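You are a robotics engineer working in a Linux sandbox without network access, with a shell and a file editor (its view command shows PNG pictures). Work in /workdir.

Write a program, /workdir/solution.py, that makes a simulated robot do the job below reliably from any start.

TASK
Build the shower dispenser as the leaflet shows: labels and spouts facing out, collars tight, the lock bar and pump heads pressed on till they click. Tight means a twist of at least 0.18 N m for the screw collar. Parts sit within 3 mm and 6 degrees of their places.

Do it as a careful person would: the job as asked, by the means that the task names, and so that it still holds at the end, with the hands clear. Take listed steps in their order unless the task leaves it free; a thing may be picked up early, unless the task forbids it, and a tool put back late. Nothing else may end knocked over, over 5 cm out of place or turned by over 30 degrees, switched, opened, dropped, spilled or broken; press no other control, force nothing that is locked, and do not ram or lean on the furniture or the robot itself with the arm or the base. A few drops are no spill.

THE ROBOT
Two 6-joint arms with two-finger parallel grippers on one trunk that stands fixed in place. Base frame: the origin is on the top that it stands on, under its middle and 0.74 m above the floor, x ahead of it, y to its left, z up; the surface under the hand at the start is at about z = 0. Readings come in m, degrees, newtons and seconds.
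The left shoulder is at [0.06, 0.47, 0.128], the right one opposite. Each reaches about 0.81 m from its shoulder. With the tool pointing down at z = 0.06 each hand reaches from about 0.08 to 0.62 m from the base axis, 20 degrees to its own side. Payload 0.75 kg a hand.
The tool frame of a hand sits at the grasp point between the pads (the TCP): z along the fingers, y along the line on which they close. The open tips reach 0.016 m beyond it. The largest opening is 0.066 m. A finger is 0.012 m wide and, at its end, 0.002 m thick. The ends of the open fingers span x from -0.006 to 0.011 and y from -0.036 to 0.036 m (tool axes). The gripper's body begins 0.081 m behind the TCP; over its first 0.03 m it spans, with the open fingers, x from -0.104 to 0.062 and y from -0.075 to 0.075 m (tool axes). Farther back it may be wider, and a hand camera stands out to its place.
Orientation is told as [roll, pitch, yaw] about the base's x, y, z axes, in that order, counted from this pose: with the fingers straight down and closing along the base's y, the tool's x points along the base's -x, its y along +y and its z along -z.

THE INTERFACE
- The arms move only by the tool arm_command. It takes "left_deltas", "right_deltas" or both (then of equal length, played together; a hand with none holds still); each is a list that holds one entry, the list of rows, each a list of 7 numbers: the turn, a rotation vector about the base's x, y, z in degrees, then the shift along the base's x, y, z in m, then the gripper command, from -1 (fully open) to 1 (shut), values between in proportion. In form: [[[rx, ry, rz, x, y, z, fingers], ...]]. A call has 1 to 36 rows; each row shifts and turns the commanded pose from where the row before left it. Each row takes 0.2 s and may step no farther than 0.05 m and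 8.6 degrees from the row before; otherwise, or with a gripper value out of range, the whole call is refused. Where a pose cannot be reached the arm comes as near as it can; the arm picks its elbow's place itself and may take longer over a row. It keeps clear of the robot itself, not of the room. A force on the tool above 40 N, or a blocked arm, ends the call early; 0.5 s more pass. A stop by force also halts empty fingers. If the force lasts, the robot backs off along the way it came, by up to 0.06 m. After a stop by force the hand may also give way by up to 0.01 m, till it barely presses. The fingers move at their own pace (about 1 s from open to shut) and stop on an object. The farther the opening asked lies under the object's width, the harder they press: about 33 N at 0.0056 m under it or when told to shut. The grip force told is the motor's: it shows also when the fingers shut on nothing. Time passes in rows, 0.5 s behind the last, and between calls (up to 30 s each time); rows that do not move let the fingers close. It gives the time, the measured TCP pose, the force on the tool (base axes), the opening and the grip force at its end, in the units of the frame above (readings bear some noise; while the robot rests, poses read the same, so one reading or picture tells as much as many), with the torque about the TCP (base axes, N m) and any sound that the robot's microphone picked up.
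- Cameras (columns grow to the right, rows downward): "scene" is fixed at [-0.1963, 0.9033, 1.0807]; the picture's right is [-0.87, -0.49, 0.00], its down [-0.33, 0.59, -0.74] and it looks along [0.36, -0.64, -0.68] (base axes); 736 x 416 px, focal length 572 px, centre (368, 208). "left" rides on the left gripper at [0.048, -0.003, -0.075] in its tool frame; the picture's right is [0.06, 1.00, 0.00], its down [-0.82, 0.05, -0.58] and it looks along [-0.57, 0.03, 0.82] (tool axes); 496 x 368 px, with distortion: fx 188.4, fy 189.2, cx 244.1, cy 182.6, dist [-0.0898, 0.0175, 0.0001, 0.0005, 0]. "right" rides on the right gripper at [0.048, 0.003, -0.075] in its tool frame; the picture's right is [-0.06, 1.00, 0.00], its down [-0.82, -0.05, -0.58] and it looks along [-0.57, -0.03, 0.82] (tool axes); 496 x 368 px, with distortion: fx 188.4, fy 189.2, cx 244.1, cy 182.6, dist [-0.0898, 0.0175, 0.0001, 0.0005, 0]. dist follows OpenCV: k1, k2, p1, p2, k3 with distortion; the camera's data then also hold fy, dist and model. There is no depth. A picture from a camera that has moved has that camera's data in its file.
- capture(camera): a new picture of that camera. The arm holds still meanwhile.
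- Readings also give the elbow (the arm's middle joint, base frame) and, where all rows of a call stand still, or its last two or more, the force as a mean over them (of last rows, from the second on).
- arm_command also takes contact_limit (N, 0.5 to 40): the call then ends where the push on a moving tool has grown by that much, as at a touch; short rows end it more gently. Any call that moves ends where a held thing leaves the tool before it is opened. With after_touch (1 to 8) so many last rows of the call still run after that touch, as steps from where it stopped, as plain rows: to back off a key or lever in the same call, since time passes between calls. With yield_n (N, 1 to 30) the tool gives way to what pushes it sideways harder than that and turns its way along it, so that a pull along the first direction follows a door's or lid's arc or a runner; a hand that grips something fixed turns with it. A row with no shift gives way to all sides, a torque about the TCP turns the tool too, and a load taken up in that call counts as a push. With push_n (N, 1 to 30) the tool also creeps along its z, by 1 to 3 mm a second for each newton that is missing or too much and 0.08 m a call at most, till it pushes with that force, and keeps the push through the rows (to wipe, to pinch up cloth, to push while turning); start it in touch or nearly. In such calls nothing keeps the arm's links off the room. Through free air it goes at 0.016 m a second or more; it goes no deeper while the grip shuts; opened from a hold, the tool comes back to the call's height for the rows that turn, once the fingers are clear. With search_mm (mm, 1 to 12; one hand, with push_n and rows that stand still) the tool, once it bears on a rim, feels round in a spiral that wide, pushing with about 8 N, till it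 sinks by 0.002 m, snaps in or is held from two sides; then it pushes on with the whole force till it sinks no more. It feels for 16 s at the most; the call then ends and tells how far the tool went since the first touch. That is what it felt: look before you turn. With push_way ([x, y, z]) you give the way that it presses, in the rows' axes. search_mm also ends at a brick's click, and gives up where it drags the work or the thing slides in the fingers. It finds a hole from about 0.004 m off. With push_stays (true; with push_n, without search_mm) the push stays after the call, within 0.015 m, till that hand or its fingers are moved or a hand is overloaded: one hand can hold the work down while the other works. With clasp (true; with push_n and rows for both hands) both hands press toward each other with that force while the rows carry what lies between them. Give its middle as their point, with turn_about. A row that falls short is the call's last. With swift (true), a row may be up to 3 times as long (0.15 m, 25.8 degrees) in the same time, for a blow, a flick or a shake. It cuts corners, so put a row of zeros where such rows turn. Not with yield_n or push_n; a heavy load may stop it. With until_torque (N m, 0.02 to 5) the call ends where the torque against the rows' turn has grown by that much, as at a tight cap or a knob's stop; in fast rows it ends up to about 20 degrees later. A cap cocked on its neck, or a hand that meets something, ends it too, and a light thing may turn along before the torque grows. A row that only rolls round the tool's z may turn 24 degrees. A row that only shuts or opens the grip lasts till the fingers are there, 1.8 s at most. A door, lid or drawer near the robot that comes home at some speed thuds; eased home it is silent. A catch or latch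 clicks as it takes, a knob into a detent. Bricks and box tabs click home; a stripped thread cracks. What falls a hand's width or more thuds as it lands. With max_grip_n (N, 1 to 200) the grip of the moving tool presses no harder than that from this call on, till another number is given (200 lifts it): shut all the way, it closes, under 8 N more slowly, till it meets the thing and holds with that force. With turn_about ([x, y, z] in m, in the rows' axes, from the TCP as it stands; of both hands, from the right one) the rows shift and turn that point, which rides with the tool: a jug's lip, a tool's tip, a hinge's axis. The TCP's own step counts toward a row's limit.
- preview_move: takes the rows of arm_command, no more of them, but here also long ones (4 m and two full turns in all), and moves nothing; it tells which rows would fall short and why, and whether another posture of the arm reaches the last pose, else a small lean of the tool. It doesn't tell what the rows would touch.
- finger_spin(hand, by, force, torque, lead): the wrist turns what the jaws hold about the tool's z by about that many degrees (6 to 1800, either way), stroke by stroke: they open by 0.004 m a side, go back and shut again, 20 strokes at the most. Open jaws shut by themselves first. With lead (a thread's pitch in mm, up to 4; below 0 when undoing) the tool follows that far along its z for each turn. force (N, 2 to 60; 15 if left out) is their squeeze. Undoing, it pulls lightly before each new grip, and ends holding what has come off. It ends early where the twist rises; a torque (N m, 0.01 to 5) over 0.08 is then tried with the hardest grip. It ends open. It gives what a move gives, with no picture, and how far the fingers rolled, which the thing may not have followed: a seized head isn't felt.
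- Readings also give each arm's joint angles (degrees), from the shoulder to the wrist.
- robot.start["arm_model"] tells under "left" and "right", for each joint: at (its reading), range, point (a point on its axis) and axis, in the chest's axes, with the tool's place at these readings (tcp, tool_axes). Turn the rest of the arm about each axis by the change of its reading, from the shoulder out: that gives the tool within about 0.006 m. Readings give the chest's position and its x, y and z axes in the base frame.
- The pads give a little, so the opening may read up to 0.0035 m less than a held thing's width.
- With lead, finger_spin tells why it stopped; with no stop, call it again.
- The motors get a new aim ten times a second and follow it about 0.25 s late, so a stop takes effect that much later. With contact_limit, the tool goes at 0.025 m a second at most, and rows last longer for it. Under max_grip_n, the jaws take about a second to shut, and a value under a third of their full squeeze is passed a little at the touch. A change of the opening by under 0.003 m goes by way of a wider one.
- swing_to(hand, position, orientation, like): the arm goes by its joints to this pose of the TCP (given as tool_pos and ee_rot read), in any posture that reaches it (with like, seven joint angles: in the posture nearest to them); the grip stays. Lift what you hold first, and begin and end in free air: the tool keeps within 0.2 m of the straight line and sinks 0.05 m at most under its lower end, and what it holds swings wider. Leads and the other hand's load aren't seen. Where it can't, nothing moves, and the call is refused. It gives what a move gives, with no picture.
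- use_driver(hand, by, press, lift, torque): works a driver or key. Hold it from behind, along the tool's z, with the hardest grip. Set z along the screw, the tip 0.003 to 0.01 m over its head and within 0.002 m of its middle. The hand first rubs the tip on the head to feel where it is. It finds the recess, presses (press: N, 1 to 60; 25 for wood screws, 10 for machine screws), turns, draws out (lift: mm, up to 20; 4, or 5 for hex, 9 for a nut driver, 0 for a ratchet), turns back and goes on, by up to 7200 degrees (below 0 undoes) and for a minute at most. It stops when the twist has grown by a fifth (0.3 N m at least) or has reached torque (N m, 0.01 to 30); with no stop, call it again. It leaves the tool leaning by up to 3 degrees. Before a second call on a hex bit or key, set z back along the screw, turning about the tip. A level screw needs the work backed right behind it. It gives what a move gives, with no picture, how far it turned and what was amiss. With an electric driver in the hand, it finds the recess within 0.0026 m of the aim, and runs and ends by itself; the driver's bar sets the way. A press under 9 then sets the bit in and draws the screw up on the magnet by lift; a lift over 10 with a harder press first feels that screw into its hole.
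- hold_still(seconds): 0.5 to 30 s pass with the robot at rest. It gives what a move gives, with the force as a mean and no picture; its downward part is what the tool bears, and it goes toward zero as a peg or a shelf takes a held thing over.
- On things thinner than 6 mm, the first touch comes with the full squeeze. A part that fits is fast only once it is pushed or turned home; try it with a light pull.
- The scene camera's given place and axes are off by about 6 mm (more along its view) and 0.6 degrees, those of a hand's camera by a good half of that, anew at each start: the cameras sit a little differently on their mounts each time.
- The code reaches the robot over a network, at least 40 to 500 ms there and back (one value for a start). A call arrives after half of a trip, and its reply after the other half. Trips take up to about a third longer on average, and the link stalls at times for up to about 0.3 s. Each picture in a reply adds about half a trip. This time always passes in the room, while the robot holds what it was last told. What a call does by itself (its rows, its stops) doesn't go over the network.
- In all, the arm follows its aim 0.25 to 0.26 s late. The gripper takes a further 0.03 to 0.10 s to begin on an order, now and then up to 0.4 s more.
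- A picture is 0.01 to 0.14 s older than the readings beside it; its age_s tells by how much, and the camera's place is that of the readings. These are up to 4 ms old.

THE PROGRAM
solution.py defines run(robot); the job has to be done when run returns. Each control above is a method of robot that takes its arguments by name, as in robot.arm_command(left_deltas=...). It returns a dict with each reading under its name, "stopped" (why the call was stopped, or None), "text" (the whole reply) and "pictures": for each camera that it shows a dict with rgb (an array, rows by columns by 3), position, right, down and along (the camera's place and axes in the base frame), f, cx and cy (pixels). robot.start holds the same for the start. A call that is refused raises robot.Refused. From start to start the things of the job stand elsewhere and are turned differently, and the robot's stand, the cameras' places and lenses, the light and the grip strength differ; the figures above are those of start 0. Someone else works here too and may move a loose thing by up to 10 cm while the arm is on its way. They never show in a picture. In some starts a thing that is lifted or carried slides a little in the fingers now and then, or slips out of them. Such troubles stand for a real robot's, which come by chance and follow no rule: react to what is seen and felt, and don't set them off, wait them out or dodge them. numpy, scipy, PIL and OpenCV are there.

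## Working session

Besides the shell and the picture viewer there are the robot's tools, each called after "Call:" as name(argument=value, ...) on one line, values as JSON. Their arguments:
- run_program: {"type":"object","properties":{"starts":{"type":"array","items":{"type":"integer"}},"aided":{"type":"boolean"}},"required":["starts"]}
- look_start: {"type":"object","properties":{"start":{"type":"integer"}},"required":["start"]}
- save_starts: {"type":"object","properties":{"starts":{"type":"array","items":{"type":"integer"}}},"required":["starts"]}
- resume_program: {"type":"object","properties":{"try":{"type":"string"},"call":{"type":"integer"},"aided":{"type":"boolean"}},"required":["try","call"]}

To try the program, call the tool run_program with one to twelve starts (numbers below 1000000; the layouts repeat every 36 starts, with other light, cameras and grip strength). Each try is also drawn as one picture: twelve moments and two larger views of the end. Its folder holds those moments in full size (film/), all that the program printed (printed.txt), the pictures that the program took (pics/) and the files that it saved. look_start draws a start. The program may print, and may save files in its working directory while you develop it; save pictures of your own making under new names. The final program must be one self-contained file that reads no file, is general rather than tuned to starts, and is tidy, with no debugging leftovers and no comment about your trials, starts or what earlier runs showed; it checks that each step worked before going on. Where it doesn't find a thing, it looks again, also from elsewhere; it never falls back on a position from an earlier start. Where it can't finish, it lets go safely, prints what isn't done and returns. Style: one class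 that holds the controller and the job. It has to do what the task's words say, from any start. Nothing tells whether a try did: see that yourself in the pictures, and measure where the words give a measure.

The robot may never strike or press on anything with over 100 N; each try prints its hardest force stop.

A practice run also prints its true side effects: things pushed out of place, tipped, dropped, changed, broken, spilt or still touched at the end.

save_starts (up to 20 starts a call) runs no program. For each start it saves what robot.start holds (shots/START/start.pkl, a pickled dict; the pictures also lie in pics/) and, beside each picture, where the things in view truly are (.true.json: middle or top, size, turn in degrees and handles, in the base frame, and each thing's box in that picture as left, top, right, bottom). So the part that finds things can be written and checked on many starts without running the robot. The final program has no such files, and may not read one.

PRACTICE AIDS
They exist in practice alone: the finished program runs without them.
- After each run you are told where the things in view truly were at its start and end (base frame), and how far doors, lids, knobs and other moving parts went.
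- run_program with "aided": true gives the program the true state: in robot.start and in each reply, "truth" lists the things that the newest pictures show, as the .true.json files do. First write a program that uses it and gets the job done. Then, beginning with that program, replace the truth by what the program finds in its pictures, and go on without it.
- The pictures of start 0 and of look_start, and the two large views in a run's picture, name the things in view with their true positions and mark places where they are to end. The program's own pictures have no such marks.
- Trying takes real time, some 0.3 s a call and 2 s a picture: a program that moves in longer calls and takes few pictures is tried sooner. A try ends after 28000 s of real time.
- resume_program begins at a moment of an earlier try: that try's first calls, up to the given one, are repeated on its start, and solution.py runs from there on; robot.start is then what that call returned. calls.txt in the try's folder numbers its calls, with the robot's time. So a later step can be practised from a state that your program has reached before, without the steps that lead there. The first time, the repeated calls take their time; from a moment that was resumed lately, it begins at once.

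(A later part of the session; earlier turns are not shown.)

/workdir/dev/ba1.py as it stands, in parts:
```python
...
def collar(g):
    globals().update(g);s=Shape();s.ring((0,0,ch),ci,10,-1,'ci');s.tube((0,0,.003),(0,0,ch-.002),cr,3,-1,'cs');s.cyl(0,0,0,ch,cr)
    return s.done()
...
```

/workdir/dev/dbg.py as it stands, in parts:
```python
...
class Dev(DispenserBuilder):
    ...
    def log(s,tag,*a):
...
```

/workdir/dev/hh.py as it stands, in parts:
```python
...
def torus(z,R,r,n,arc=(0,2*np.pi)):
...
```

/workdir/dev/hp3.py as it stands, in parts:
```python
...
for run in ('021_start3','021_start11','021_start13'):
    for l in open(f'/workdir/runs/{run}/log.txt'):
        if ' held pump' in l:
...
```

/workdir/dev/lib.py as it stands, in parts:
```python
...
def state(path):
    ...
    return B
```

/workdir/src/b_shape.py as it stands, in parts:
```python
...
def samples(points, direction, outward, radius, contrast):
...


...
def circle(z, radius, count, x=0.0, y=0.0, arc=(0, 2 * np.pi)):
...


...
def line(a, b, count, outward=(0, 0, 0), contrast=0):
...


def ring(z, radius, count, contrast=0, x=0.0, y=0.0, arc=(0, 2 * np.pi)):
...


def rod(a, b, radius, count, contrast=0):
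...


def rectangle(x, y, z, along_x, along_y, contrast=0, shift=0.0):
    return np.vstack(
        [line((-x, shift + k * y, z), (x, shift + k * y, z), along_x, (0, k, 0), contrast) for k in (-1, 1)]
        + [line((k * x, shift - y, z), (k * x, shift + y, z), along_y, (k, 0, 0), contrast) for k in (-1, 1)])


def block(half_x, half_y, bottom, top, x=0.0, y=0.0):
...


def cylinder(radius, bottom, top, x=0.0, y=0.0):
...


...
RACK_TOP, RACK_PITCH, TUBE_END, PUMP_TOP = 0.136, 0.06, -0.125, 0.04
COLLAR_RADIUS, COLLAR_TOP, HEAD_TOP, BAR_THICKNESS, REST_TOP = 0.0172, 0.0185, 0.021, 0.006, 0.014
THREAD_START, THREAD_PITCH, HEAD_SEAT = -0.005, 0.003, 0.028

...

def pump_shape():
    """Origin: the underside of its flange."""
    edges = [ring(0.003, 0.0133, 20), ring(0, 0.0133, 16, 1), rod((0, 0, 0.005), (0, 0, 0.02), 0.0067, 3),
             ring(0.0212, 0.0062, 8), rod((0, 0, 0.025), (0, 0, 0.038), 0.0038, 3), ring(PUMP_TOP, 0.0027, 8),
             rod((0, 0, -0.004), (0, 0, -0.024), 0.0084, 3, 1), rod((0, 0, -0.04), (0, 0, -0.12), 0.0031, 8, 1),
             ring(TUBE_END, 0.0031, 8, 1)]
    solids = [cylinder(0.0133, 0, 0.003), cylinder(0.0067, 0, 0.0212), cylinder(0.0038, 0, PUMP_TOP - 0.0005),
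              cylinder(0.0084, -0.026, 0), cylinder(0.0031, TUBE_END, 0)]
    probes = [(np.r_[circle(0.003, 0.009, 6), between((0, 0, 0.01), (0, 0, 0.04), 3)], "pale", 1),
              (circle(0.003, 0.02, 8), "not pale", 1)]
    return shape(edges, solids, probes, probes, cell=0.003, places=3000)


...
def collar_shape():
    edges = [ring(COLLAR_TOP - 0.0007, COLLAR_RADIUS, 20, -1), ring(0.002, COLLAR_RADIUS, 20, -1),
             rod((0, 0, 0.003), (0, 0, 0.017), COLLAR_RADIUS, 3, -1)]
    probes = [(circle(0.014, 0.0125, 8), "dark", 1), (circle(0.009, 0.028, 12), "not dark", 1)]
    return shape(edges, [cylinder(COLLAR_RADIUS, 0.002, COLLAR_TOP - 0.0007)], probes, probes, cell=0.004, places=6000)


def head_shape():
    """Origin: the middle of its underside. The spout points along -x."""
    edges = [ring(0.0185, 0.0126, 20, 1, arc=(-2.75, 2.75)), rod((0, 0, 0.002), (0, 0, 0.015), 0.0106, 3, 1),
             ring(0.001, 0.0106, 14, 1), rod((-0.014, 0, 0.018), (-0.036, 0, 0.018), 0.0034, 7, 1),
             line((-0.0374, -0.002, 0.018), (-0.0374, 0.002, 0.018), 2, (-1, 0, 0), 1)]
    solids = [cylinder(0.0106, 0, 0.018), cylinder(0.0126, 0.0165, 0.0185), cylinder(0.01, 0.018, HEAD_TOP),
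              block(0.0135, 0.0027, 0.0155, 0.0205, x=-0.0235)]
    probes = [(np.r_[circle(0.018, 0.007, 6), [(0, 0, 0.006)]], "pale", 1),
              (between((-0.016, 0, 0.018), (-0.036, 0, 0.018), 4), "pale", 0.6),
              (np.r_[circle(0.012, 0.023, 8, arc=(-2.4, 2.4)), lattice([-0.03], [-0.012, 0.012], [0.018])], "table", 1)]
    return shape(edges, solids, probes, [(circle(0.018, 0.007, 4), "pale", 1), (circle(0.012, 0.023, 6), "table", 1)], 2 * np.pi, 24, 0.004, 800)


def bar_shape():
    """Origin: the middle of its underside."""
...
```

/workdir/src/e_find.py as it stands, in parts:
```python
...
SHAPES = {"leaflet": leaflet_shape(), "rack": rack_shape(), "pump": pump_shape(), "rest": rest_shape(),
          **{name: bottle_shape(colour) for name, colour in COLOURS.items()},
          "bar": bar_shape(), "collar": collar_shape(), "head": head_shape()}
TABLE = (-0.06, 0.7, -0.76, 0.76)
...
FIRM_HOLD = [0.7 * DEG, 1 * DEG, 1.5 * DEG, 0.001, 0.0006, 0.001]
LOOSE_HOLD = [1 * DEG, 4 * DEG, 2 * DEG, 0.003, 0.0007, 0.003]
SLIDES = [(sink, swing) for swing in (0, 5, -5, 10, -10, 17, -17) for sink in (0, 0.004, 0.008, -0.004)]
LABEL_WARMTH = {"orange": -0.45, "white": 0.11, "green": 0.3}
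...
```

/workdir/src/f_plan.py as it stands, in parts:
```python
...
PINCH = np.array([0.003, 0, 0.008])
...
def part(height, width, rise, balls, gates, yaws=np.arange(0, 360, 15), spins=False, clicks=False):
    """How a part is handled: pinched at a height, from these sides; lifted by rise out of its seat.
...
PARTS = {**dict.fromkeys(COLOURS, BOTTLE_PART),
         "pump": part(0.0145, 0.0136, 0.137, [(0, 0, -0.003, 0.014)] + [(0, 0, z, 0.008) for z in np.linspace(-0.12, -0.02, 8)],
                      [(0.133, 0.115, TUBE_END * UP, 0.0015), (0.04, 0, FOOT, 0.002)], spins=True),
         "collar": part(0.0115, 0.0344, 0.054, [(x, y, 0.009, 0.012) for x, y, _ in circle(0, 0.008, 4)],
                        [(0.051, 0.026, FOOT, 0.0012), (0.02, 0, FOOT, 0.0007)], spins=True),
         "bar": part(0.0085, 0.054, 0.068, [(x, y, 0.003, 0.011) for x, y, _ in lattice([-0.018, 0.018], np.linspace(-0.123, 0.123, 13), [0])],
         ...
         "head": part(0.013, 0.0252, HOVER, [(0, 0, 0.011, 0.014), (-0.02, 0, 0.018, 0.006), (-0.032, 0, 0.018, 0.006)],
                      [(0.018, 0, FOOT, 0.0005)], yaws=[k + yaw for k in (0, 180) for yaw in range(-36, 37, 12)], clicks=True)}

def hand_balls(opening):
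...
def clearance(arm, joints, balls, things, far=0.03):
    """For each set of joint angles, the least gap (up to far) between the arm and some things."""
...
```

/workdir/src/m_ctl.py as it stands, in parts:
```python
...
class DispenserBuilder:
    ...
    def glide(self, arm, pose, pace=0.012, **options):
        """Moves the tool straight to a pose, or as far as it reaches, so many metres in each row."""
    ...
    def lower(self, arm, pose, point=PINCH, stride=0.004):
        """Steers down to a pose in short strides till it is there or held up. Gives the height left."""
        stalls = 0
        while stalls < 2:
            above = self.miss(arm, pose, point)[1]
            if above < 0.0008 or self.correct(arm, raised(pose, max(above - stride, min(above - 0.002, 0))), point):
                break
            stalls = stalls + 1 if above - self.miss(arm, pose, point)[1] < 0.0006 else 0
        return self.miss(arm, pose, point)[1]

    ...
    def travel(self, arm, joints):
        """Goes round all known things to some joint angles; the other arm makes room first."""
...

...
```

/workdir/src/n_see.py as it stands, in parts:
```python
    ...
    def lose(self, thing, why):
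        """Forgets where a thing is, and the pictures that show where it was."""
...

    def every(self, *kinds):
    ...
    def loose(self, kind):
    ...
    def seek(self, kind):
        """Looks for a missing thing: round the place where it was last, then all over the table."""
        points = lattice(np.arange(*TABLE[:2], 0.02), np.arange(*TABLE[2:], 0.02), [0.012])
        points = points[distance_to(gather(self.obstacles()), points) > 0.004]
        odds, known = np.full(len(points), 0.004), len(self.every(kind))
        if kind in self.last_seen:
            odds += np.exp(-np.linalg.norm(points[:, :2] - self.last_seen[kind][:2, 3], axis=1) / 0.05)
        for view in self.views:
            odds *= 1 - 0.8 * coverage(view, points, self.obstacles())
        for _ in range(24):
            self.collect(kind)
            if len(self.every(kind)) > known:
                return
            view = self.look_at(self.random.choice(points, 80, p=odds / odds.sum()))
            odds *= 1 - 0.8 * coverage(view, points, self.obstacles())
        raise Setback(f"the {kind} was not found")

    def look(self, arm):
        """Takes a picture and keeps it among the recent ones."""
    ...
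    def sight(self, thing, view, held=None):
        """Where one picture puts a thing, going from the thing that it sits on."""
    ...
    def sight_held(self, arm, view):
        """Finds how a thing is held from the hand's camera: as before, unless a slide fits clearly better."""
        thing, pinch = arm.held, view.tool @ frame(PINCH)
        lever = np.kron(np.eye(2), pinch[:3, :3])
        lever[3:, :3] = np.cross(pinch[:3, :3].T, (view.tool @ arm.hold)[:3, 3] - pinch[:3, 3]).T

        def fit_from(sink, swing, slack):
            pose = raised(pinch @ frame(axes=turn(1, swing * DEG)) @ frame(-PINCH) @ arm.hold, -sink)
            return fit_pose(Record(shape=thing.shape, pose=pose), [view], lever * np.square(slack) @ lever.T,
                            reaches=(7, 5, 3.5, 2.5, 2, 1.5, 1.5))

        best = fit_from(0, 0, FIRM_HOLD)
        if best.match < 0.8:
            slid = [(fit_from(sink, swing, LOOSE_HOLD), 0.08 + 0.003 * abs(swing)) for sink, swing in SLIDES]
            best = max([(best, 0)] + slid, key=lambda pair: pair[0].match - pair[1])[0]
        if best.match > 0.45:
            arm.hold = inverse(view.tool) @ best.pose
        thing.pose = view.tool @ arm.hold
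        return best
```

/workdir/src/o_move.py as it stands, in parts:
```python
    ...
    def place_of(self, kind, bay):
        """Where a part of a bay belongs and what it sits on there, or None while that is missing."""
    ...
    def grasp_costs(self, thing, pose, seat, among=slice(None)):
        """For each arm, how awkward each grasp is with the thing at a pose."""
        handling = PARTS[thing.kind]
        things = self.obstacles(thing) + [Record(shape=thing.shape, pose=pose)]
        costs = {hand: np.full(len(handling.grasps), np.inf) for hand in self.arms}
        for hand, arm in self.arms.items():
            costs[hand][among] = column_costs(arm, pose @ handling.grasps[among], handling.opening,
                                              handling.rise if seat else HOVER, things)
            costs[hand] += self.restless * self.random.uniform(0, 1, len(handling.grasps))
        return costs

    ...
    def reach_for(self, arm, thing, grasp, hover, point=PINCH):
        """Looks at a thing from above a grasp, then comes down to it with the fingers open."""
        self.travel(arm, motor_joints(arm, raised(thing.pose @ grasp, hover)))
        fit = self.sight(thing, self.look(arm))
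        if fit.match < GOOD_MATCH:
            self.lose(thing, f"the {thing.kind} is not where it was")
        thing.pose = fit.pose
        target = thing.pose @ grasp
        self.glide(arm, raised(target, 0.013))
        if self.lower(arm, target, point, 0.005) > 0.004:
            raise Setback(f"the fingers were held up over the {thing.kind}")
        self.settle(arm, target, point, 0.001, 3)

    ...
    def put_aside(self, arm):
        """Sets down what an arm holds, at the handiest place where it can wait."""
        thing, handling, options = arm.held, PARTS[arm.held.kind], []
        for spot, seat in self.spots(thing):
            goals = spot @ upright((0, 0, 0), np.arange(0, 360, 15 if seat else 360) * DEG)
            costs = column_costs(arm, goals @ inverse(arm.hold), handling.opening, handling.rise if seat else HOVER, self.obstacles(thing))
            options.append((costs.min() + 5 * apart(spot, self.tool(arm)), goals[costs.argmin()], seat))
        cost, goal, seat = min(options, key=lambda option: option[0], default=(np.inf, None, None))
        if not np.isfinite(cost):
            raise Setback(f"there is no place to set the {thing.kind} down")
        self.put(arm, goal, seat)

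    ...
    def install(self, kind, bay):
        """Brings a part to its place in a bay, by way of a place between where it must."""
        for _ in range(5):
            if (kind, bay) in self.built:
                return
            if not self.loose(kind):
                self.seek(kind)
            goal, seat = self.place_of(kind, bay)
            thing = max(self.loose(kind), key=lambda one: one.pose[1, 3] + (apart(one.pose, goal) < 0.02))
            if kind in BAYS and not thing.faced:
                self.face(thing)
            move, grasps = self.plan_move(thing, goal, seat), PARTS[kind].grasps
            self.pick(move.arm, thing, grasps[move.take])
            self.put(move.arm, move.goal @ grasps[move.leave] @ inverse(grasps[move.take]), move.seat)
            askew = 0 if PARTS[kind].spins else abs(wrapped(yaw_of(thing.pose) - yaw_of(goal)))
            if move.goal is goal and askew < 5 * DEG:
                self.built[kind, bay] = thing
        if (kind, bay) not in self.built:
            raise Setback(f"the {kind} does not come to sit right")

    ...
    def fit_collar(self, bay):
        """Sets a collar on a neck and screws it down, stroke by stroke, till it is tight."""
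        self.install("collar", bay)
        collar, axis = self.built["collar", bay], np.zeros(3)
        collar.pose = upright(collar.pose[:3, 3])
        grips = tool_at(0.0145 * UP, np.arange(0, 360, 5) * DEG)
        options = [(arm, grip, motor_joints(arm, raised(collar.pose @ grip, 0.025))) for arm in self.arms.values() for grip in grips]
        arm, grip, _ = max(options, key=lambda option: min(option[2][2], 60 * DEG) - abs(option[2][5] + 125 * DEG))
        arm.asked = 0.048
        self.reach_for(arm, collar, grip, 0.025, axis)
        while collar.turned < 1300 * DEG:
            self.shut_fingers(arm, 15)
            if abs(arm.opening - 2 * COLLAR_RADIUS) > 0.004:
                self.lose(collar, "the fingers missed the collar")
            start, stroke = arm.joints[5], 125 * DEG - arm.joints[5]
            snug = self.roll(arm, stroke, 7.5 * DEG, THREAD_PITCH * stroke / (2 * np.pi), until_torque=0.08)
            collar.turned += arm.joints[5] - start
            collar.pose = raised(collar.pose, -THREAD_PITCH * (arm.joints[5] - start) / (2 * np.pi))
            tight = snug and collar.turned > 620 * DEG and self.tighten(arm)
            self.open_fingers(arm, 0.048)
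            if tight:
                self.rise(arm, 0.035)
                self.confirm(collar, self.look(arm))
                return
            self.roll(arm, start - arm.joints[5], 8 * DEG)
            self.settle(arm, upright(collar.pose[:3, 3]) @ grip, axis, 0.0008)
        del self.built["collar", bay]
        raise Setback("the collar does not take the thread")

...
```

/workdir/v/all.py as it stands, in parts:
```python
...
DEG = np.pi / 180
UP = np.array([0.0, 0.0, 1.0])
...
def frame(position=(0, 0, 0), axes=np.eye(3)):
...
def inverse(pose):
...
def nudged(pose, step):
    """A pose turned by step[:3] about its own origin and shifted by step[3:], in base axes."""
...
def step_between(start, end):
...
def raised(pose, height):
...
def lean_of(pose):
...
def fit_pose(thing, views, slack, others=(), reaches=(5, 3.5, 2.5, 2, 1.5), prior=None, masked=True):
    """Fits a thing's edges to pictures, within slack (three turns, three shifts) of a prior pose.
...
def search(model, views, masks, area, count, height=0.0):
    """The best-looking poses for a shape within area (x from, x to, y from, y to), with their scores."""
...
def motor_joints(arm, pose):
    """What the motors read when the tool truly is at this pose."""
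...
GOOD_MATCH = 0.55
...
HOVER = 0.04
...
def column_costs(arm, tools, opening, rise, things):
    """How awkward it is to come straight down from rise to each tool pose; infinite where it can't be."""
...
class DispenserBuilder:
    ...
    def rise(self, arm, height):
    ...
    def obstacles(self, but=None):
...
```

View /workdir/v/a.png

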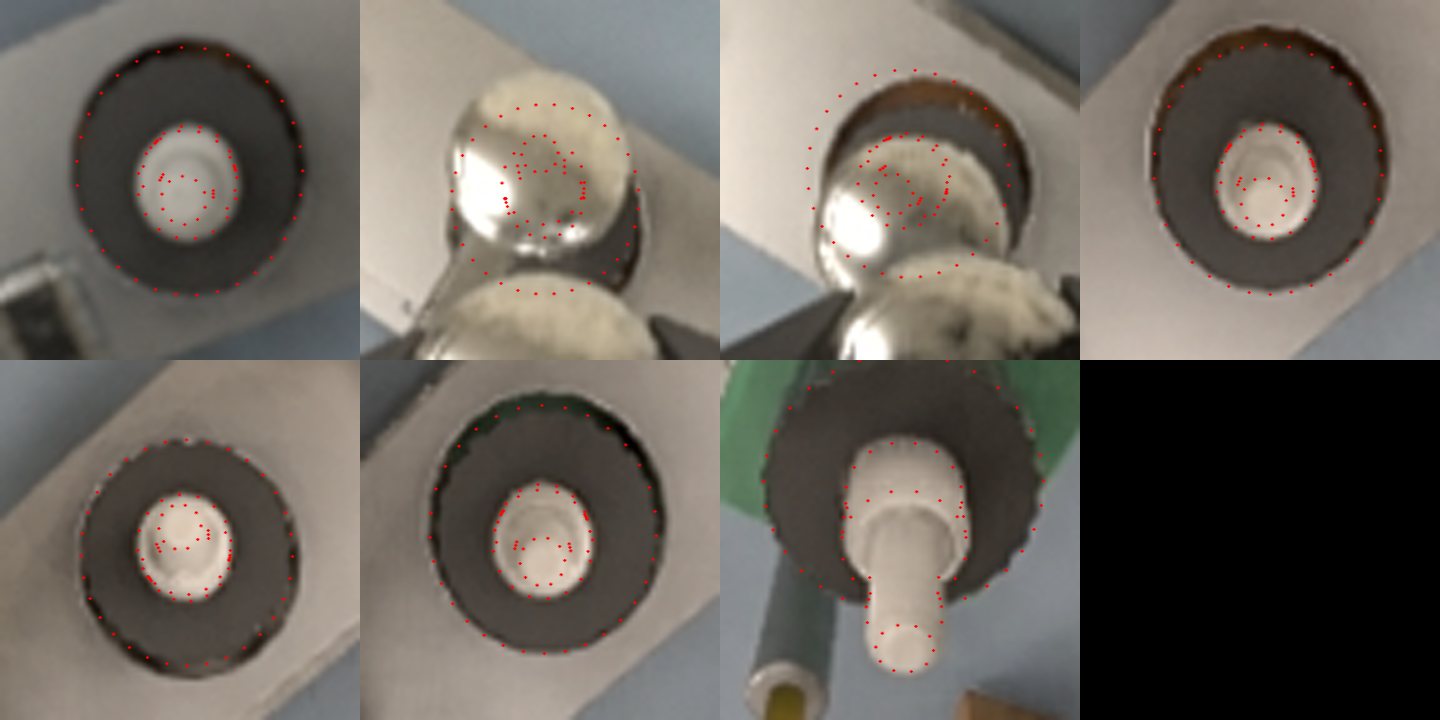

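```bash
cd /workdir; python3 - <<'E'
p='src/b_shape.py';s=open(p).read()
s=s.replace('''def rectangle(''','''def torus(z, radius, thickness, count, arc):
    """The outline of a rounded rim."""
    return samples(circle(z, radius - thickness, count, arc=arc), np.cross(UP, circle(0, 1, count, arc=arc)), (0, 0, 0), thickness, 0)


def rectangle(''')
a=s.index('def pump_shape');b=s.index('    probes = [(np.r_[circle(0.003, 0.009, 6)')
s=s[:a]+'''def pump_shape(capped=False):
    """Origin: the underside of its flange. capped: as it looks under its tight collar."""
    edges = [rod((0, 0, 0.008), (0, 0, 0.02), 0.0069, 4), ring(0.021, 0.0068, 14),
             rod((0, 0, 0.025), (0, 0, 0.038), 0.0038, 3), ring(PUMP_TOP, 0.0027, 8)]
    solids = [cylinder(0.0067, 0, 0.0208), cylinder(0.0038, 0, PUMP_TOP - 0.0005), cylinder(0.0133, 0, 0.003),
              cylinder(0.0084, -0.026, 0), cylinder(0.0031, TUBE_END, 0)]
    if capped:
        edges += [ring(0.0065, 0.0073, 14, 1), ring(0.0065, COLLAR_RADIUS, 20)]
        solids += [cylinder(0.017, -0.011, 0.0065)]
    else:
        edges += [ring(0.003, 0.0133, 20), ring(0, 0.0133, 16, 1), rod((0, 0, -0.004), (0, 0, -0.024), 0.0084, 3, 1),
                  rod((0, 0, -0.04), (0, 0, -0.12), 0.0031, 8, 1), ring(TUBE_END, 0.0031, 8, 1)]
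'''+s[b:]
a=s.index('    edges = [ring(0.0185, 0.0126');b=s.index('    probes = [(np.r_[circle(0.018, 0.007, 6)')
s=s[:a]+'''    edges = [torus(0.0193, 0.0126, 0.0016, 32, (-2.75, 2.75)), rod((0, 0, 0.002), (0, 0, 0.015), 0.0109, 3),
             ring(0.0003, 0.0109, 20), rod((-0.014, 0, 0.018), (-0.036, 0, 0.018), 0.0032, 9),
             line((-0.0371, -0.002, 0.0188), (-0.0371, 0.002, 0.0188), 2, (-1, 0, 0))]
    solids = [cylinder(0.0109, 0, 0.019), cylinder(0.012, 0.0183, 0.0203), cylinder(0.009, 0.019, HEAD_TOP),
              block(0.0135, 0.0024, 0.0156, 0.0204, x=-0.0235)]
'''+s[b:]
s=s.replace("0.0172, 0.0185, 0.021, 0.006","0.0172, 0.0185, 0.022, 0.006").replace("-0.005, 0.003, 0.028","-0.005, 0.003, 0.027")
s=s.replace("edges = [ring(COLLAR_TOP - 0.0007, COLLAR_RADIUS, 20, -1), ring(0.002, COLLAR_RADIUS, 20, -1),","edges = [ring(COLLAR_TOP - 0.0007, COLLAR_RADIUS, 30, -1), ring(0.002, COLLAR_RADIUS, 30, -1),")
open(p,'w').write(s)
p='src/e_find.py';s=open(p).read()
s=s.replace('''"bar": bar_shape(), "collar": collar_shape(), "head": head_shape()}''','''"bar": bar_shape(), "collar": collar_shape(), "head": head_shape(), "capped": pump_shape(True)}''')
s=s.replace('''SLIDES = [(sink, swing) for swing in (0, 5, -5, 10, -10, 17, -17) for sink in (0, 0.004, 0.008, -0.004)]''',
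'''SLIDE = np.array([0, 7 * DEG, 4 * DEG, 0.003, 0, 0.004])''')
open(p,'w').write(s)
p='src/n_see.py';s=open(p).read()
a=s.index('        def fit_from');b=s.index('        if best.match > 0.45:')
s=s[:a]+'''        def fit_from(slide, slack):
            pose = pinch @ nudged(np.eye(4), slide) @ frame(-PINCH) @ arm.hold
            return fit_pose(Record(shape=thing.shape, pose=pose), [view], lever * np.square(slack) @ lever.T,
                            reaches=(7, 5, 3.5, 2.5, 2, 1.5, 1.5))

        best = fit_from(np.zeros(6), FIRM_HOLD)
        if best.match < 0.78:
            slid = max((fit_from(slide, LOOSE_HOLD) for slide in self.random.normal(0, SLIDE, (50, 6))),
                       key=lambda fit: (fit.match - 0.5) * fit.seen - 8 * np.linalg.norm(step_between(best.pose, fit.pose)[:3]))
            if (slid.match - best.match) * slid.seen > 7:
                best = slid
'''+s[b:]
open(p,'w').write(s)
p='src/f_plan.py';s=open(p).read()
s=s.replace("range(-36, 37, 12)","range(-24, 25, 12)").replace('"pump": part(0.0145, 0.0136,','"pump": part(0.0145, 0.0138,')
open(p,'w').write(s)
p='src/o_move.py';s=open(p).read()
s=s.replace('''            if tight:
                self.rise(arm, 0.035)
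''','''            if tight:
                collar.seat.shape = SHAPES["capped"]
                self.rise(arm, 0.035)
''')
open(p,'w').write(s)
E
cat > dev/t.py <<'E'
from lib import *
B=state('runs/022_start3/end.state');t=B.every('bar')[0];goal,seat=B.place_of('bar','bar')
print(t.pose[:3,3],lean_of(t.pose)/DEG)
print(B.grasp_costs(t,t.pose,None));print(B.grasp_costs(t,goal,seat))
arm=B.arms['left'];j=motor_joints(arm,t.pose@PARTS['bar'].grasps[:4]);print(j/DEG)
for th in B.obstacles(): print(th.kind,clearance(arm,j,hand_balls(.066),[th])*1e3) if clearance(arm,j,hand_balls(.066),[th]).min()<.01 else 0
E
python3 dev/t.py
```

```text
[-0.01  0.26 -0.  ] 0.6084118735248497
{'left': array([inf, inf, inf, inf, inf, inf, inf, inf, inf, inf, inf, inf, inf, inf, inf, inf, inf, inf]), 'right': array([inf, inf, inf, inf, inf, inf, inf, inf, inf, inf, inf, inf, inf, inf, inf, inf, inf, inf])}
{'left': array([0.55, 0.  , 0.8 , 0.12,  inf, 0.45,  inf, 1.01,  inf, 2.12,  inf, 2.82,  inf,  inf, 0.45,  inf, 1.12,  inf]), 'right': array([ inf,  inf,  inf,  inf, 0.45,  inf, 1.01,  inf, 1.79,  inf, 2.8 ,  inf,  inf,  inf,  inf, 1.  ,  inf, 1.23])}
[[-109.87   -7.43  144.05    0.51   43.56   77.6 ]
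 [-108.36   -7.6   144.22    0.49   43.54 -100.87]
 [-100.64   -7.53  144.83  -14.36   43.62   97.82]
 [-117.21   -5.7   142.91   13.86   46.85 -119.34]]
fixture [-2.15 -2.16 -2.97 -3.02]
bar [6. 6. 6. 6.]
```

```bash
cd /workdir; python3 - <<'E'
def rep(p,a,b):
    s=open(p).read();assert a in s,(p,a);open(p,'w').write(s.replace(a,b))
rep('src/m_ctl.py','''        """Steers down to a pose in short strides till it is there or held up. Gives the height left."""
        stalls = 0
        while stalls < 2:''','''        """Steers down to a pose in short strides till it is there, held up or clicks. Gives the height left."""
        stalls, sounds = 0, len(self.sounds)
        while stalls < 2 and len(self.sounds) == sounds:''')
rep('src/o_move.py','''        handling = PARTS[thing.kind]
        things = self.obstacles(thing) +''','''        handling, pose = PARTS[thing.kind], raised(pose, max(-pose[2, 3], 0))
        things = self.obstacles(thing) +''')
rep('src/o_move.py','''        """Looks at a thing from above a grasp, then comes down to it with the fingers open."""
        self.travel(arm, motor_joints(arm, raised(thing.pose @ grasp, hover)))
        fit = self.sight(thing, self.look(arm))
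        if fit.match < GOOD_MATCH:
            self.lose(thing, f"the {thing.kind} is not where it was")
        thing.pose = fit.pose
        target = thing.pose @ grasp
        self.glide(arm, raised(target, 0.013))
''','''        """Comes down to a grasp with the fingers open, and makes sure twice that the thing is there."""
        self.travel(arm, motor_joints(arm, raised(thing.pose @ grasp, hover)))
        for height in (0.02, 0.011):
            fit = self.sight(thing, self.look(arm))
            if fit.match < GOOD_MATCH:
                self.lose(thing, f"the {thing.kind} is not where it was")
            thing.pose, target = fit.pose, fit.pose @ grasp
            self.glide(arm, raised(target, height))
''')
rep('src/o_move.py','''            costs = column_costs(arm, goals @ inverse(arm.hold), handling.opening, handling.rise if seat else HOVER, self.obstacles(thing))
''','''            costs = column_costs(arm, raised(goals @ inverse(arm.hold), 0 if seat else 0.012), handling.opening,
                                 handling.rise if seat else HOVER, self.obstacles(thing))
''')
rep('src/o_move.py','''            if not self.loose(kind):
                self.seek(kind)''','''            if kind in self.last_seen or not self.loose(kind):
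                self.seek(kind)''')
rep('src/n_see.py','''            odds += np.exp(-np.linalg.norm(points[:, :2] - self.last_seen[kind][:2, 3], axis=1) / 0.05)''',
'''            odds += np.exp(-np.linalg.norm(points[:, :2] - self.last_seen[kind][:2, 3], axis=1) / 0.05)''')
rep('src/n_see.py','''            if len(self.every(kind)) > known:
                return''','''            if len(self.every(kind)) > known:
                self.last_seen.pop(kind, None)
                return''')
E
cat > dev/rs.py <<'E'
"summary of runs: python3 dev/rs.py 023"
import sys,glob,re,numpy as np
for d in sorted(glob.glob(f'/workdir/runs/{sys.argv[1]}_start*'),key=lambda x:int(x.split('start')[1])):
    L=open(d+'/log.txt').read().splitlines();o=[]
    for l in L:
        if 'SETBACK' in l or 'REFUSED' in l or 'RELAY' in l or re.search('thud|pop|crack|passed its limit',l) or ' press ' in l: o.append(re.sub(r'\s+',' ',l)[:70])
    print(d.split('/')[-1],'|'.join(o[:int(sys.argv[2]) if len(sys.argv)>2 else 12]))
E
python3 dev/mk.py dev/dbg.py
```

```text
1753 lines
```

Call:
run_program(starts=[0,1,2,3,4,5,6,7,11,22], aided=true)

```text
start 0: the program ran to its end; ended at 1274 s after 712 calls; force stops 0; side effects: none; picture: runs/023_start0/film.png
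truly, at the start (base frame, m): orange dispenser bottle middle [0.428, 0.224, 0.071], turned -115.0 degrees; dip tube pump middle [0.345, -0.08, 0.094], turned -90.0 degrees; white dispenser bottle middle [0.392, 0.439, 0.071], turned -28.0 degrees; dip tube pump middle [0.345, -0.14, 0.094], turned -90.0 degrees; green dispenser bottle middle [0.112, 0.225, 0.071], turned 33.0 degrees; dip tube pump middle [0.345, -0.2, 0.094], turned -90.0 degrees; screw collar middle [0.284, -0.206, 0.009], turned -160.0 degrees; screw collar middle [0.402, 0.085, 0.009], turned -13.0 degrees; pump head middle [0.425, -0.091, 0.011], turned 150.0 degrees; screw collar middle [0.126, 0.13, 0.009], turned 116.0 degrees; pump head middle [0.059, 0.1, 0.011], turned -74.0 degrees; lock bar middle [0.295, 0.335, 0.012], turned -12.0 degrees; leaflet middle [0.595, 0.179, 0.133], turned -87.0 degrees
truly, at the end (base frame, m): orange dispenser bottle middle [0.25, 0.218, 0.079], turned -93.0 degrees; dip tube pump middle [0.25, 0.218, 0.106], turned -96.0 degrees; white dispenser bottle middle [0.25, 0.149, 0.079], turned -90.0 degrees; dip tube pump middle [0.25, 0.15, 0.106], turned -91.0 degrees; green dispenser bottle middle [0.25, 0.082, 0.079], turned -93.0 degrees; dip tube pump middle [0.25, 0.083, 0.106], turned -42.0 degrees; screw collar middle [0.25, 0.082, 0.146], turned -103.0 degrees; pump head middle [0.238, 0.083, 0.187], turned -90.0 degrees; screw collar middle [0.25, 0.149, 0.146], turned -48.0 degrees; pump head middle [0.237, 0.149, 0.186], turned -88.0 degrees; screw collar middle [0.25, 0.218, 0.146], turned 114.0 degrees; pump head middle [0.237, 0.218, 0.186], turned -92.0 degrees; lock bar middle [0.25, 0.15, 0.137], turned -90.0 degrees
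Setback: the collar is not where it was
The dispenser is built.

start 1: the program did not end by itself; ended at 126 s after 60 calls; force stops 0; side effects: none; picture: runs/023_start1/film.png
truly, at the start (base frame, m): orange dispenser bottle middle [0.404, 0.105, 0.071], turned -105.0 degrees; dip tube pump middle [0.395, -0.33, 0.094], turned -90.0 degrees; white dispenser bottle middle [0.363, 0.39, 0.071], turned -141.0 degrees; dip tube pump middle [0.395, -0.39, 0.094], turned -90.0 degrees; green dispenser bottle middle [0.452, -0.107, 0.071], turned -31.0 degrees; dip tube pump middle [0.395, -0.45, 0.094], turned -90.0 degrees; screw collar middle [0.184, -0.038, 0.009], turned 48.0 degrees; pump head middle [0.312, -0.427, 0.011], turned 112.0 degrees; screw collar middle [0.252, -0.502, 0.009], turned -121.0 degrees; pump head middle [0.19, -0.223, 0.011], turned 171.0 degrees; screw collar middle [0.371, -0.146, 0.009], turned 125.0 degrees; pump head middle [0.424, -0.191, 0.011], turned 180.0 degrees; lock bar middle [0.264, 0.357, 0.014], turned 97.0 degrees; leaflet middle [0.629, -0.147, 0.133], turned -89.0 degrees
truly, at the end (base frame, m): orange dispenser bottle middle [0.404, 0.105, 0.071], turned -105.0 degrees; dip tube pump middle [0.395, -0.33, 0.094], turned -90.0 degrees; white dispenser bottle middle [0.363, 0.39, 0.071], turned -141.0 degrees; dip tube pump middle [0.395, -0.39, 0.094], turned -90.0 degrees; green dispenser bottle middle [0.452, -0.107, 0.071], turned -31.0 degrees; dip tube pump middle [0.395, -0.45, 0.094], turned -90.0 degrees; screw collar middle [0.184, -0.038, 0.009], turned 48.0 degrees; pump head middle [0.312, -0.427, 0.011], turned 112.0 degrees; screw collar middle [0.252, -0.502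, 0.009], turned -121.0 degrees; pump head middle [0.19, -0.223, 0.011], turned 171.0 degrees; screw collar middle [0.371, -0.146, 0.009], turned 125.0 degrees; pump head middle [0.424, -0.191, 0.011], turned 180.0 degrees; lock bar middle [0.264, 0.357, 0.014], turned 97.0 degrees

start 2: the program ran to its end; ended at 1189 s after 692 calls; force stops 0; side effects: none; picture: runs/023_start2/film.png
truly, at the start (base frame, m): orange dispenser bottle middle [0.438, 0.153, 0.071], turned 66.0 degrees; dip tube pump middle [0.345, -0.28, 0.094], turned -90.0 degrees; white dispenser bottle middle [0.362, 0.42, 0.071], turned -131.0 degrees; dip tube pump middle [0.345, -0.34, 0.094], turned -90.0 degrees; green dispenser bottle middle [0.103, -0.027, 0.071], turned -64.0 degrees; dip tube pump middle [0.345, -0.4, 0.094], turned -90.0 degrees; screw collar middle [0.202, -0.438, 0.009], turned 107.0 degrees; pump head middle [0.431, -0.084, 0.011], turned -15.0 degrees; screw collar middle [0.414, -0.171, 0.009], turned 11.0 degrees; pump head middle [0.396, -0.002, 0.011], turned -162.0 degrees; screw collar middle [0.43, -0.49, 0.009], turned -26.0 degrees; pump head middle [0.363, -0.07, 0.011], turned 74.0 degrees; lock bar middle [0.124, 0.241, 0.011], turned -29.0 degrees; leaflet middle [0.6, -0.088, 0.133], turned -93.0 degrees
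truly, at the end (base frame, m): orange dispenser bottle middle [0.25, 0.018, 0.079], turned -93.0 degrees; dip tube pump middle [0.25, 0.018, 0.106], turned -45.0 degrees; white dispenser bottle middle [0.25, -0.05, 0.079], turned -93.0 degrees; dip tube pump middle [0.25, -0.049, 0.106], turned -63.0 degrees; green dispenser bottle middle [0.25, -0.118, 0.079], turned -93.0 degrees; dip tube pump middle [0.25, -0.118, 0.106], turned -46.0 degrees; screw collar middle [0.25, -0.05, 0.146], turned 141.0 degrees; pump head middle [0.238, -0.118, 0.186], turned -90.0 degrees; screw collar middle [0.25, 0.018, 0.146], turned 10.0 degrees; pump head middle [0.237, 0.018, 0.187], turned -89.0 degrees; screw collar middle [0.25, -0.118, 0.146], turned 22.0 degrees; pump head middle [0.237, -0.049, 0.186], turned -90.0 degrees; lock bar middle [0.25, -0.05, 0.137], turned 90.0 degrees
Setback: the bar slipped out of the fingers
Setback: the head is not where it was
The dispenser is built.

start 3: the program did not end by itself; ended at 96 s after 60 calls; force stops 0; side effects: none; picture: runs/023_start3/film.png
truly, at the start (base frame, m): orange dispenser bottle middle [0.322, 0.157, 0.071], turned 119.0 degrees; dip tube pump middle [0.345, -0.18, 0.094], turned -90.0 degrees; white dispenser bottle middle [0.343, 0.443, 0.071], turned 60.0 degrees; dip tube pump middle [0.345, -0.24, 0.094], turned -90.0 degrees; green dispenser bottle middle [0.282, 0.306, 0.071], turned -179.0 degrees; dip tube pump middle [0.345, -0.3, 0.094], turned -90.0 degrees; screw collar middle [0.371, 0.049, 0.009], turned -33.0 degrees; pump head middle [0.206, -0.383, 0.011], turned -86.0 degrees; screw collar middle [0.086, 0.01, 0.009], turned -86.0 degrees; pump head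 middle [0.448, -0.205, 0.011], turned -127.0 degrees; screw collar middle [0.356, -0.054, 0.009], turned 127.0 degrees; pump head middle [0.123, -0.101, 0.011], turned 22.0 degrees; lock bar middle [0.057, 0.231, 0.003], turned 170.0 degrees; leaflet middle [0.601, 0.013, 0.133], turned -88.0 degrees
truly, at the end (base frame, m): orange dispenser bottle middle [0.322, 0.157, 0.071], turned 119.0 degrees; dip tube pump middle [0.345, -0.18, 0.094], turned -90.0 degrees; white dispenser bottle middle [0.343, 0.443, 0.071], turned 60.0 degrees; dip tube pump middle [0.345, -0.24, 0.094], turned -90.0 degrees; green dispenser bottle middle [0.282, 0.306, 0.071], turned -179.0 degrees; dip tube pump middle [0.345, -0.3, 0.094], turned -90.0 degrees; screw collar middle [0.371, 0.049, 0.009], turned -33.0 degrees; pump head middle [0.206, -0.383, 0.011], turned -86.0 degrees; screw collar middle [0.086, 0.01, 0.009], turned -86.0 degrees; pump head middle [0.448, -0.205, 0.011], turned -127.0 degrees; screw collar middle [0.356, -0.054, 0.009], turned 127.0 degrees; pump head middle [0.123, -0.101, 0.011], turned 22.0 degrees; lock bar middle [0.057, 0.231, 0.003], turned 170.0 degrees

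start 4: the program ran to its end; ended at 1136 s after 640 calls; force stops 0; side effects: none; picture: runs/023_start4/film.png
truly, at the start (base frame, m): orange dispenser bottle middle [0.259, 0.149, 0.071], turned -122.0 degrees; dip tube pump middle [0.345, -0.38, 0.094], turned -90.0 degrees; white dispenser bottle middle [0.151, -0.007, 0.071], turned -25.0 degrees; dip tube pump middle [0.345, -0.44, 0.094], turned -90.0 degrees; green dispenser bottle middle [0.368, -0.047, 0.071], turned 66.0 degrees; dip tube pump middle [0.345, -0.5, 0.094], turned -90.0 degrees; screw collar middle [0.353, -0.32, 0.009], turned -155.0 degrees; pump head middle [0.386, -0.131, 0.011], turned -98.0 degrees; screw collar middle [0.424, -0.293, 0.009], turned -101.0 degrees; pump head middle [0.124, -0.125, 0.011], turned -178.0 degrees; screw collar middle [0.197, -0.625, 0.009], turned -88.0 degrees; pump head middle [0.351, -0.201, 0.011], turned -120.0 degrees; lock bar middle [0.189, 0.288, 0.014], turned -9.0 degrees; leaflet middle [0.576, -0.19, 0.133], turned -88.0 degrees
truly, at the end (base frame, m): orange dispenser bottle middle [0.25, -0.082, 0.079], turned -93.0 degrees; dip tube pump middle [0.249, -0.082, 0.106], turned -48.0 degrees; white dispenser bottle middle [0.25, -0.15, 0.079], turned -93.0 degrees; dip tube pump middle [0.25, -0.149, 0.106], turned -41.0 degrees; green dispenser bottle middle [0.25, -0.218, 0.079], turned -93.0 degrees; dip tube pump middle [0.25, -0.218, 0.106], turned -20.0 degrees; screw collar middle [0.25, -0.15, 0.146], turned 114.0 degrees; pump head middle [0.237, -0.081, 0.187], turned -92.0 degrees; screw collar middle [0.25, -0.082, 0.146], turned -87.0 degrees; pump head middle [0.237, -0.149, 0.186],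 turned -92.0 degrees; screw collar middle [0.25, -0.218, 0.146], turned 1.0 degrees; pump head middle [0.238, -0.218, 0.186], turned -92.0 degrees; lock bar middle [0.25, -0.15, 0.137], turned 90.0 degrees; leaflet middle [0.576, -0.19, 0.133], turned -88.0 degrees
The dispenser is built.

start 5: the program ran to its end; ended at 1318 s after 751 calls; force stops 4, the hardest at 47 N; side effects: none; picture: runs/023_start5/film.png
truly, at the start (base frame, m): orange dispenser bottle middle [0.102, -0.01, 0.071], turned -145.0 degrees; dip tube pump middle [0.345, -0.38, 0.094], turned -90.0 degrees; white dispenser bottle middle [0.472, 0.23, 0.071], turned -68.0 degrees; dip tube pump middle [0.345, -0.44, 0.094], turned -90.0 degrees; green dispenser bottle middle [0.332, 0.005, 0.071], turned -17.0 degrees; dip tube pump middle [0.345, -0.5, 0.094], turned -90.0 degrees; screw collar middle [0.03, -0.246, 0.009], turned 40.0 degrees; pump head middle [0.145, -0.242, 0.011], turned -153.0 degrees; screw collar middle [0.466, -0.271, 0.009], turned -64.0 degrees; pump head middle [0.273, -0.598, 0.011], turned 81.0 degrees; screw collar middle [0.193, -0.122, 0.009], turned 87.0 degrees; pump head middle [0.362, -0.261, 0.011], turned 169.0 degrees; lock bar middle [0.095, 0.269, 0.003], turned 43.0 degrees
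truly, at the end (base frame, m): orange dispenser bottle middle [0.25, -0.082, 0.079], turned -93.0 degrees; dip tube pump middle [0.249, -0.082, 0.106], turned -55.0 degrees; white dispenser bottle middle [0.25, -0.15, 0.079], turned -88.0 degrees; dip tube pump middle [0.25, -0.15, 0.107], turned -43.0 degrees; green dispenser bottle middle [0.251, -0.217, 0.079], turned -90.0 degrees; dip tube pump middle [0.25, -0.217, 0.107], turned -30.0 degrees; screw collar middle [0.25, -0.15, 0.152], turned -8.0 degrees; pump head middle [0.145, -0.242, 0.011], turned -153.0 degrees; screw collar middle [0.252, -0.148, 0.171], turned 24.0 degrees; pump head middle [0.273, -0.598, 0.011], turned 81.0 degrees; screw collar middle [0.25, -0.082, 0.146], turned -138.0 degrees; pump head middle [0.362, -0.261, 0.011], turned 169.0 degrees; lock bar middle [0.095, 0.269, 0.003], turned 43.0 degrees
Setback: the collar does not go into its place
Setback: the collar is not where it was put
Setback: the left arm was stopped on its way
Setback: the collar is not where it was
Setback: the collar does not go into its place
Setback: the collar is not where it was put
Setback: the collar is not where it was
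Not done: the white bottle's collar, the green bottle's collar, the lock bar, the orange bottle's pump head, the white bottle's pump head, the green bottle's pump head

start 6: the program ran to its end; ended at 1182 s after 711 calls; force stops 0; side effects: none; picture: runs/023_start6/film.png
truly, at the start (base frame, m): orange dispenser bottle middle [0.201, 0.259, 0.071], turned -66.0 degrees; dip tube pump middle [0.395, -0.13, 0.094], turned -90.0 degrees; white dispenser bottle middle [0.375, 0.234, 0.071], turned 69.0 degrees; dip tube pump middle [0.395, -0.19, 0.094], turned -90.0 degrees; green dispenser bottle middle [0.374, 0.035, 0.071], turned -92.0 degrees; dip tube pump middle [0.395, -0.25, 0.094], turned -90.0 degrees; screw collar middle [0.17, 0.045, 0.009], turned 117.0 degrees; pump head middle [0.599, -0.203, 0.011], turned -98.0 degrees; screw collar middle [0.486, -0.003, 0.009], turned -35.0 degrees; pump head middle [0.187, -0.045, 0.011], turned 18.0 degrees; screw collar middle [0.116, -0.134, 0.009], turned 92.0 degrees; pump head middle [0.381, -0.344, 0.011], turned -4.0 degrees; lock bar middle [0.494, 0.204, 0.003], turned -76.0 degrees; leaflet middle [0.664, 0.057, 0.133], turned -90.0 degrees
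truly, at the end (base frame, m): orange dispenser bottle middle [0.3, 0.168, 0.079], turned -93.0 degrees; dip tube pump middle [0.3, 0.167, 0.106], turned -27.0 degrees; white dispenser bottle middle [0.3, 0.1, 0.079], turned -92.0 degrees; dip tube pump middle [0.3, 0.099, 0.106], turned -33.0 degrees; green dispenser bottle middle [0.301, 0.033, 0.079], turned -91.0 degrees; dip tube pump middle [0.3, 0.032, 0.106], turned -62.0 degrees; screw collar middle [0.3, 0.168, 0.146], turned 115.0 degrees; pump head middle [0.287, 0.099, 0.186], turned -86.0 degrees; screw collar middle [0.3, 0.1, 0.146], turned -67.0 degrees; pump head middle [0.288, 0.167, 0.186], turned -90.0 degrees; screw collar middle [0.301, 0.033, 0.146], turned 110.0 degrees; pump head middle [0.287, 0.033, 0.186], turned -92.0 degrees; lock bar middle [0.3, 0.1, 0.137], turned -90.0 degrees
The dispenser is built.

start 7: the program ran to its end; ended at 2230 s after 812 calls; force stops 1, the hardest at 42 N; side effects: none; picture: runs/023_start7/film.png
truly, at the start (base frame, m): orange dispenser bottle middle [0.104, 0.172, 0.071], turned 83.0 degrees; dip tube pump middle [0.395, -0.28, 0.094], turned -90.0 degrees; white dispenser bottle middle [0.28, 0.136, 0.071], turned -8.0 degrees; dip tube pump middle [0.395, -0.34, 0.094], turned -90.0 degrees; green dispenser bottle middle [0.151, 0.003, 0.071], turned 174.0 degrees; dip tube pump middle [0.395, -0.4, 0.094], turned -90.0 degrees; screw collar middle [0.387, 0.042, 0.009], turned 147.0 degrees; pump head middle [0.072, -0.32, 0.011], turned -138.0 degrees; screw collar middle [0.151, -0.216, 0.009], turned -135.0 degrees; pump head middle [0.219, -0.35, 0.011], turned -96.0 degrees; screw collar middle [0.29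, -0.534, 0.009], turned 14.0 degrees; pump head middle [0.29, -0.385, 0.011], turned 157.0 degrees; lock bar middle [0.249, 0.371, 0.017], turned -95.0 degrees; leaflet middle [0.635, 0.087, 0.133], turned -83.0 degrees
truly, at the end (base frame, m): orange dispenser bottle middle [0.3, 0.018, 0.079], turned -93.0 degrees; dip tube pump middle [0.3, 0.018, 0.106], turned -68.0 degrees; white dispenser bottle middle [0.3, -0.05, 0.079], turned -93.0 degrees; dip tube pump middle [0.299, -0.05, 0.106], turned 176.0 degrees; green dispenser bottle middle [0.3, -0.118, 0.079], turned -90.0 degrees; dip tube pump middle [0.299, -0.118, 0.106], turned -33.0 degrees; screw collar middle [0.3, 0.018, 0.146], turned -34.0 degrees; screw collar middle [0.3, -0.05, 0.146], turned -170.0 degrees; pump head middle [0.219, -0.35, 0.011], turned -96.0 degrees; screw collar middle [0.3, -0.118, 0.146], turned 72.0 degrees; pump head middle [0.29, -0.385, 0.011], turned 157.0 degrees; lock bar middle [0.249, 0.371, 0.017], turned -95.0 degrees
Setback: the fingers missed the collar
Setback: the collar is not where it was
Setback: the collar was not found
Setback: the collar was not found
Setback: the collar was not found
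Setback: no grasp brings the collar to its place
Not done: the green bottle's collar, the lock bar, the orange bottle's pump head, the white bottle's pump head, the green bottle's pump head

start 11: the program ran to its end; ended at 1275 s after 673 calls; force stops 0; side effects: none; picture: runs/023_start11/film.png
truly, at the start (base frame, m): orange dispenser bottle middle [0.069, 0.106, 0.071], turned 97.0 degrees; dip tube pump middle [0.395, -0.23, 0.094], turned -90.0 degrees; white dispenser bottle middle [0.4, 0.319, 0.071], turned -15.0 degrees; dip tube pump middle [0.395, -0.29, 0.094], turned -90.0 degrees; green dispenser bottle middle [0.438, 0.215, 0.071], turned 84.0 degrees; dip tube pump middle [0.395, -0.35, 0.094], turned -90.0 degrees; screw collar middle [0.087, -0.085, 0.009], turned 141.0 degrees; pump head middle [0.155, 0.077, 0.011], turned -165.0 degrees; screw collar middle [0.269, -0.301, 0.009], turned -132.0 degrees; pump head middle [0.221, -0.178, 0.011], turned -169.0 degrees; screw collar middle [0.339, -0.269, 0.009], turned -122.0 degrees; pump head middle [0.539, -0.358, 0.011], turned -66.0 degrees; lock bar middle [0.293, 0.3, 0.01], turned 97.0 degrees; leaflet middle [0.599, -0.088, 0.133], turned -72.0 degrees
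truly, at the end (base frame, m): orange dispenser bottle middle [0.3, 0.068, 0.079], turned -92.0 degrees; dip tube pump middle [0.3, 0.068, 0.106], turned -75.0 degrees; white dispenser bottle middle [0.3, 0.0, 0.079], turned -92.0 degrees; dip tube pump middle [0.301, 0.0, 0.106], turned -63.0 degrees; green dispenser bottle middle [0.3, -0.068, 0.079], turned -93.0 degrees; dip tube pump middle [0.3, -0.068, 0.106], turned -46.0 degrees; screw collar middle [0.3, 0.068, 0.146], turned 156.0 degrees; pump head middle [0.288, 0.067, 0.186], turned -88.0 degrees; screw collar middle [0.3, -0.068, 0.146], turned -132.0 degrees; pump head middle [0.288, 0.0, 0.188], turned -88.0 degrees; screw collar middle [0.3, 0.0, 0.146], turned -74.0 degrees; pump head middle [0.287, -0.068, 0.187], turned -92.0 degrees; lock bar middle [0.3, 0.0, 0.137], turned 90.0 degrees
The dispenser is built.

start 22: the program ran to its end; ended at 1332 s after 728 calls; force stops 0; side effects: none; picture: runs/023_start22/film.png
truly, at the start (base frame, m): orange dispenser bottle middle [0.303, 0.63, 0.071], turned -105.0 degrees; dip tube pump middle [0.395, -0.13, 0.094], turned -90.0 degrees; white dispenser bottle middle [0.452, 0.371, 0.071], turned 104.0 degrees; dip tube pump middle [0.395, -0.19, 0.094], turned -90.0 degrees; green dispenser bottle middle [0.443, 0.145, 0.071], turned -46.0 degrees; dip tube pump middle [0.395, -0.25, 0.094], turned -90.0 degrees; screw collar middle [0.17, -0.284, 0.009], turned -171.0 degrees; pump head middle [0.189, 0.195, 0.011], turned -2.0 degrees; screw collar middle [0.235, -0.058, 0.009], turned 143.0 degrees; pump head middle [0.055, -0.245, 0.011], turned 109.0 degrees; screw collar middle [0.364, -0.372, 0.009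], turned 131.0 degrees; pump head middle [0.043, -0.114, 0.011], turned 45.0 degrees; lock bar middle [0.174, 0.299, 0.013], turned -175.0 degrees; leaflet middle [0.639, 0.165, 0.133], turned -91.0 degrees
truly, at the end (base frame, m): orange dispenser bottle middle [0.3, 0.168, 0.079], turned -92.0 degrees; dip tube pump middle [0.3, 0.167, 0.106], turned 47.0 degrees; white dispenser bottle middle [0.3, 0.1, 0.079], turned -93.0 degrees; dip tube pump middle [0.3, 0.1, 0.106], turned -77.0 degrees; green dispenser bottle middle [0.3, 0.032, 0.079], turned -92.0 degrees; dip tube pump middle [0.3, 0.032, 0.106], turned -67.0 degrees; screw collar middle [0.3, 0.1, 0.146], turned -124.0 degrees; pump head middle [0.287, 0.167, 0.186], turned -91.0 degrees; screw collar middle [0.3, 0.168, 0.146], turned 176.0 degrees; pump head middle [0.288, 0.031, 0.187], turned -89.0 degrees; screw collar middle [0.3, 0.032, 0.146], turned 38.0 degrees; pump head middle [0.287, 0.1, 0.186], turned -89.0 degrees; lock bar middle [0.3, 0.1, 0.137], turned 90.0 degrees
The dispenser is built.
```

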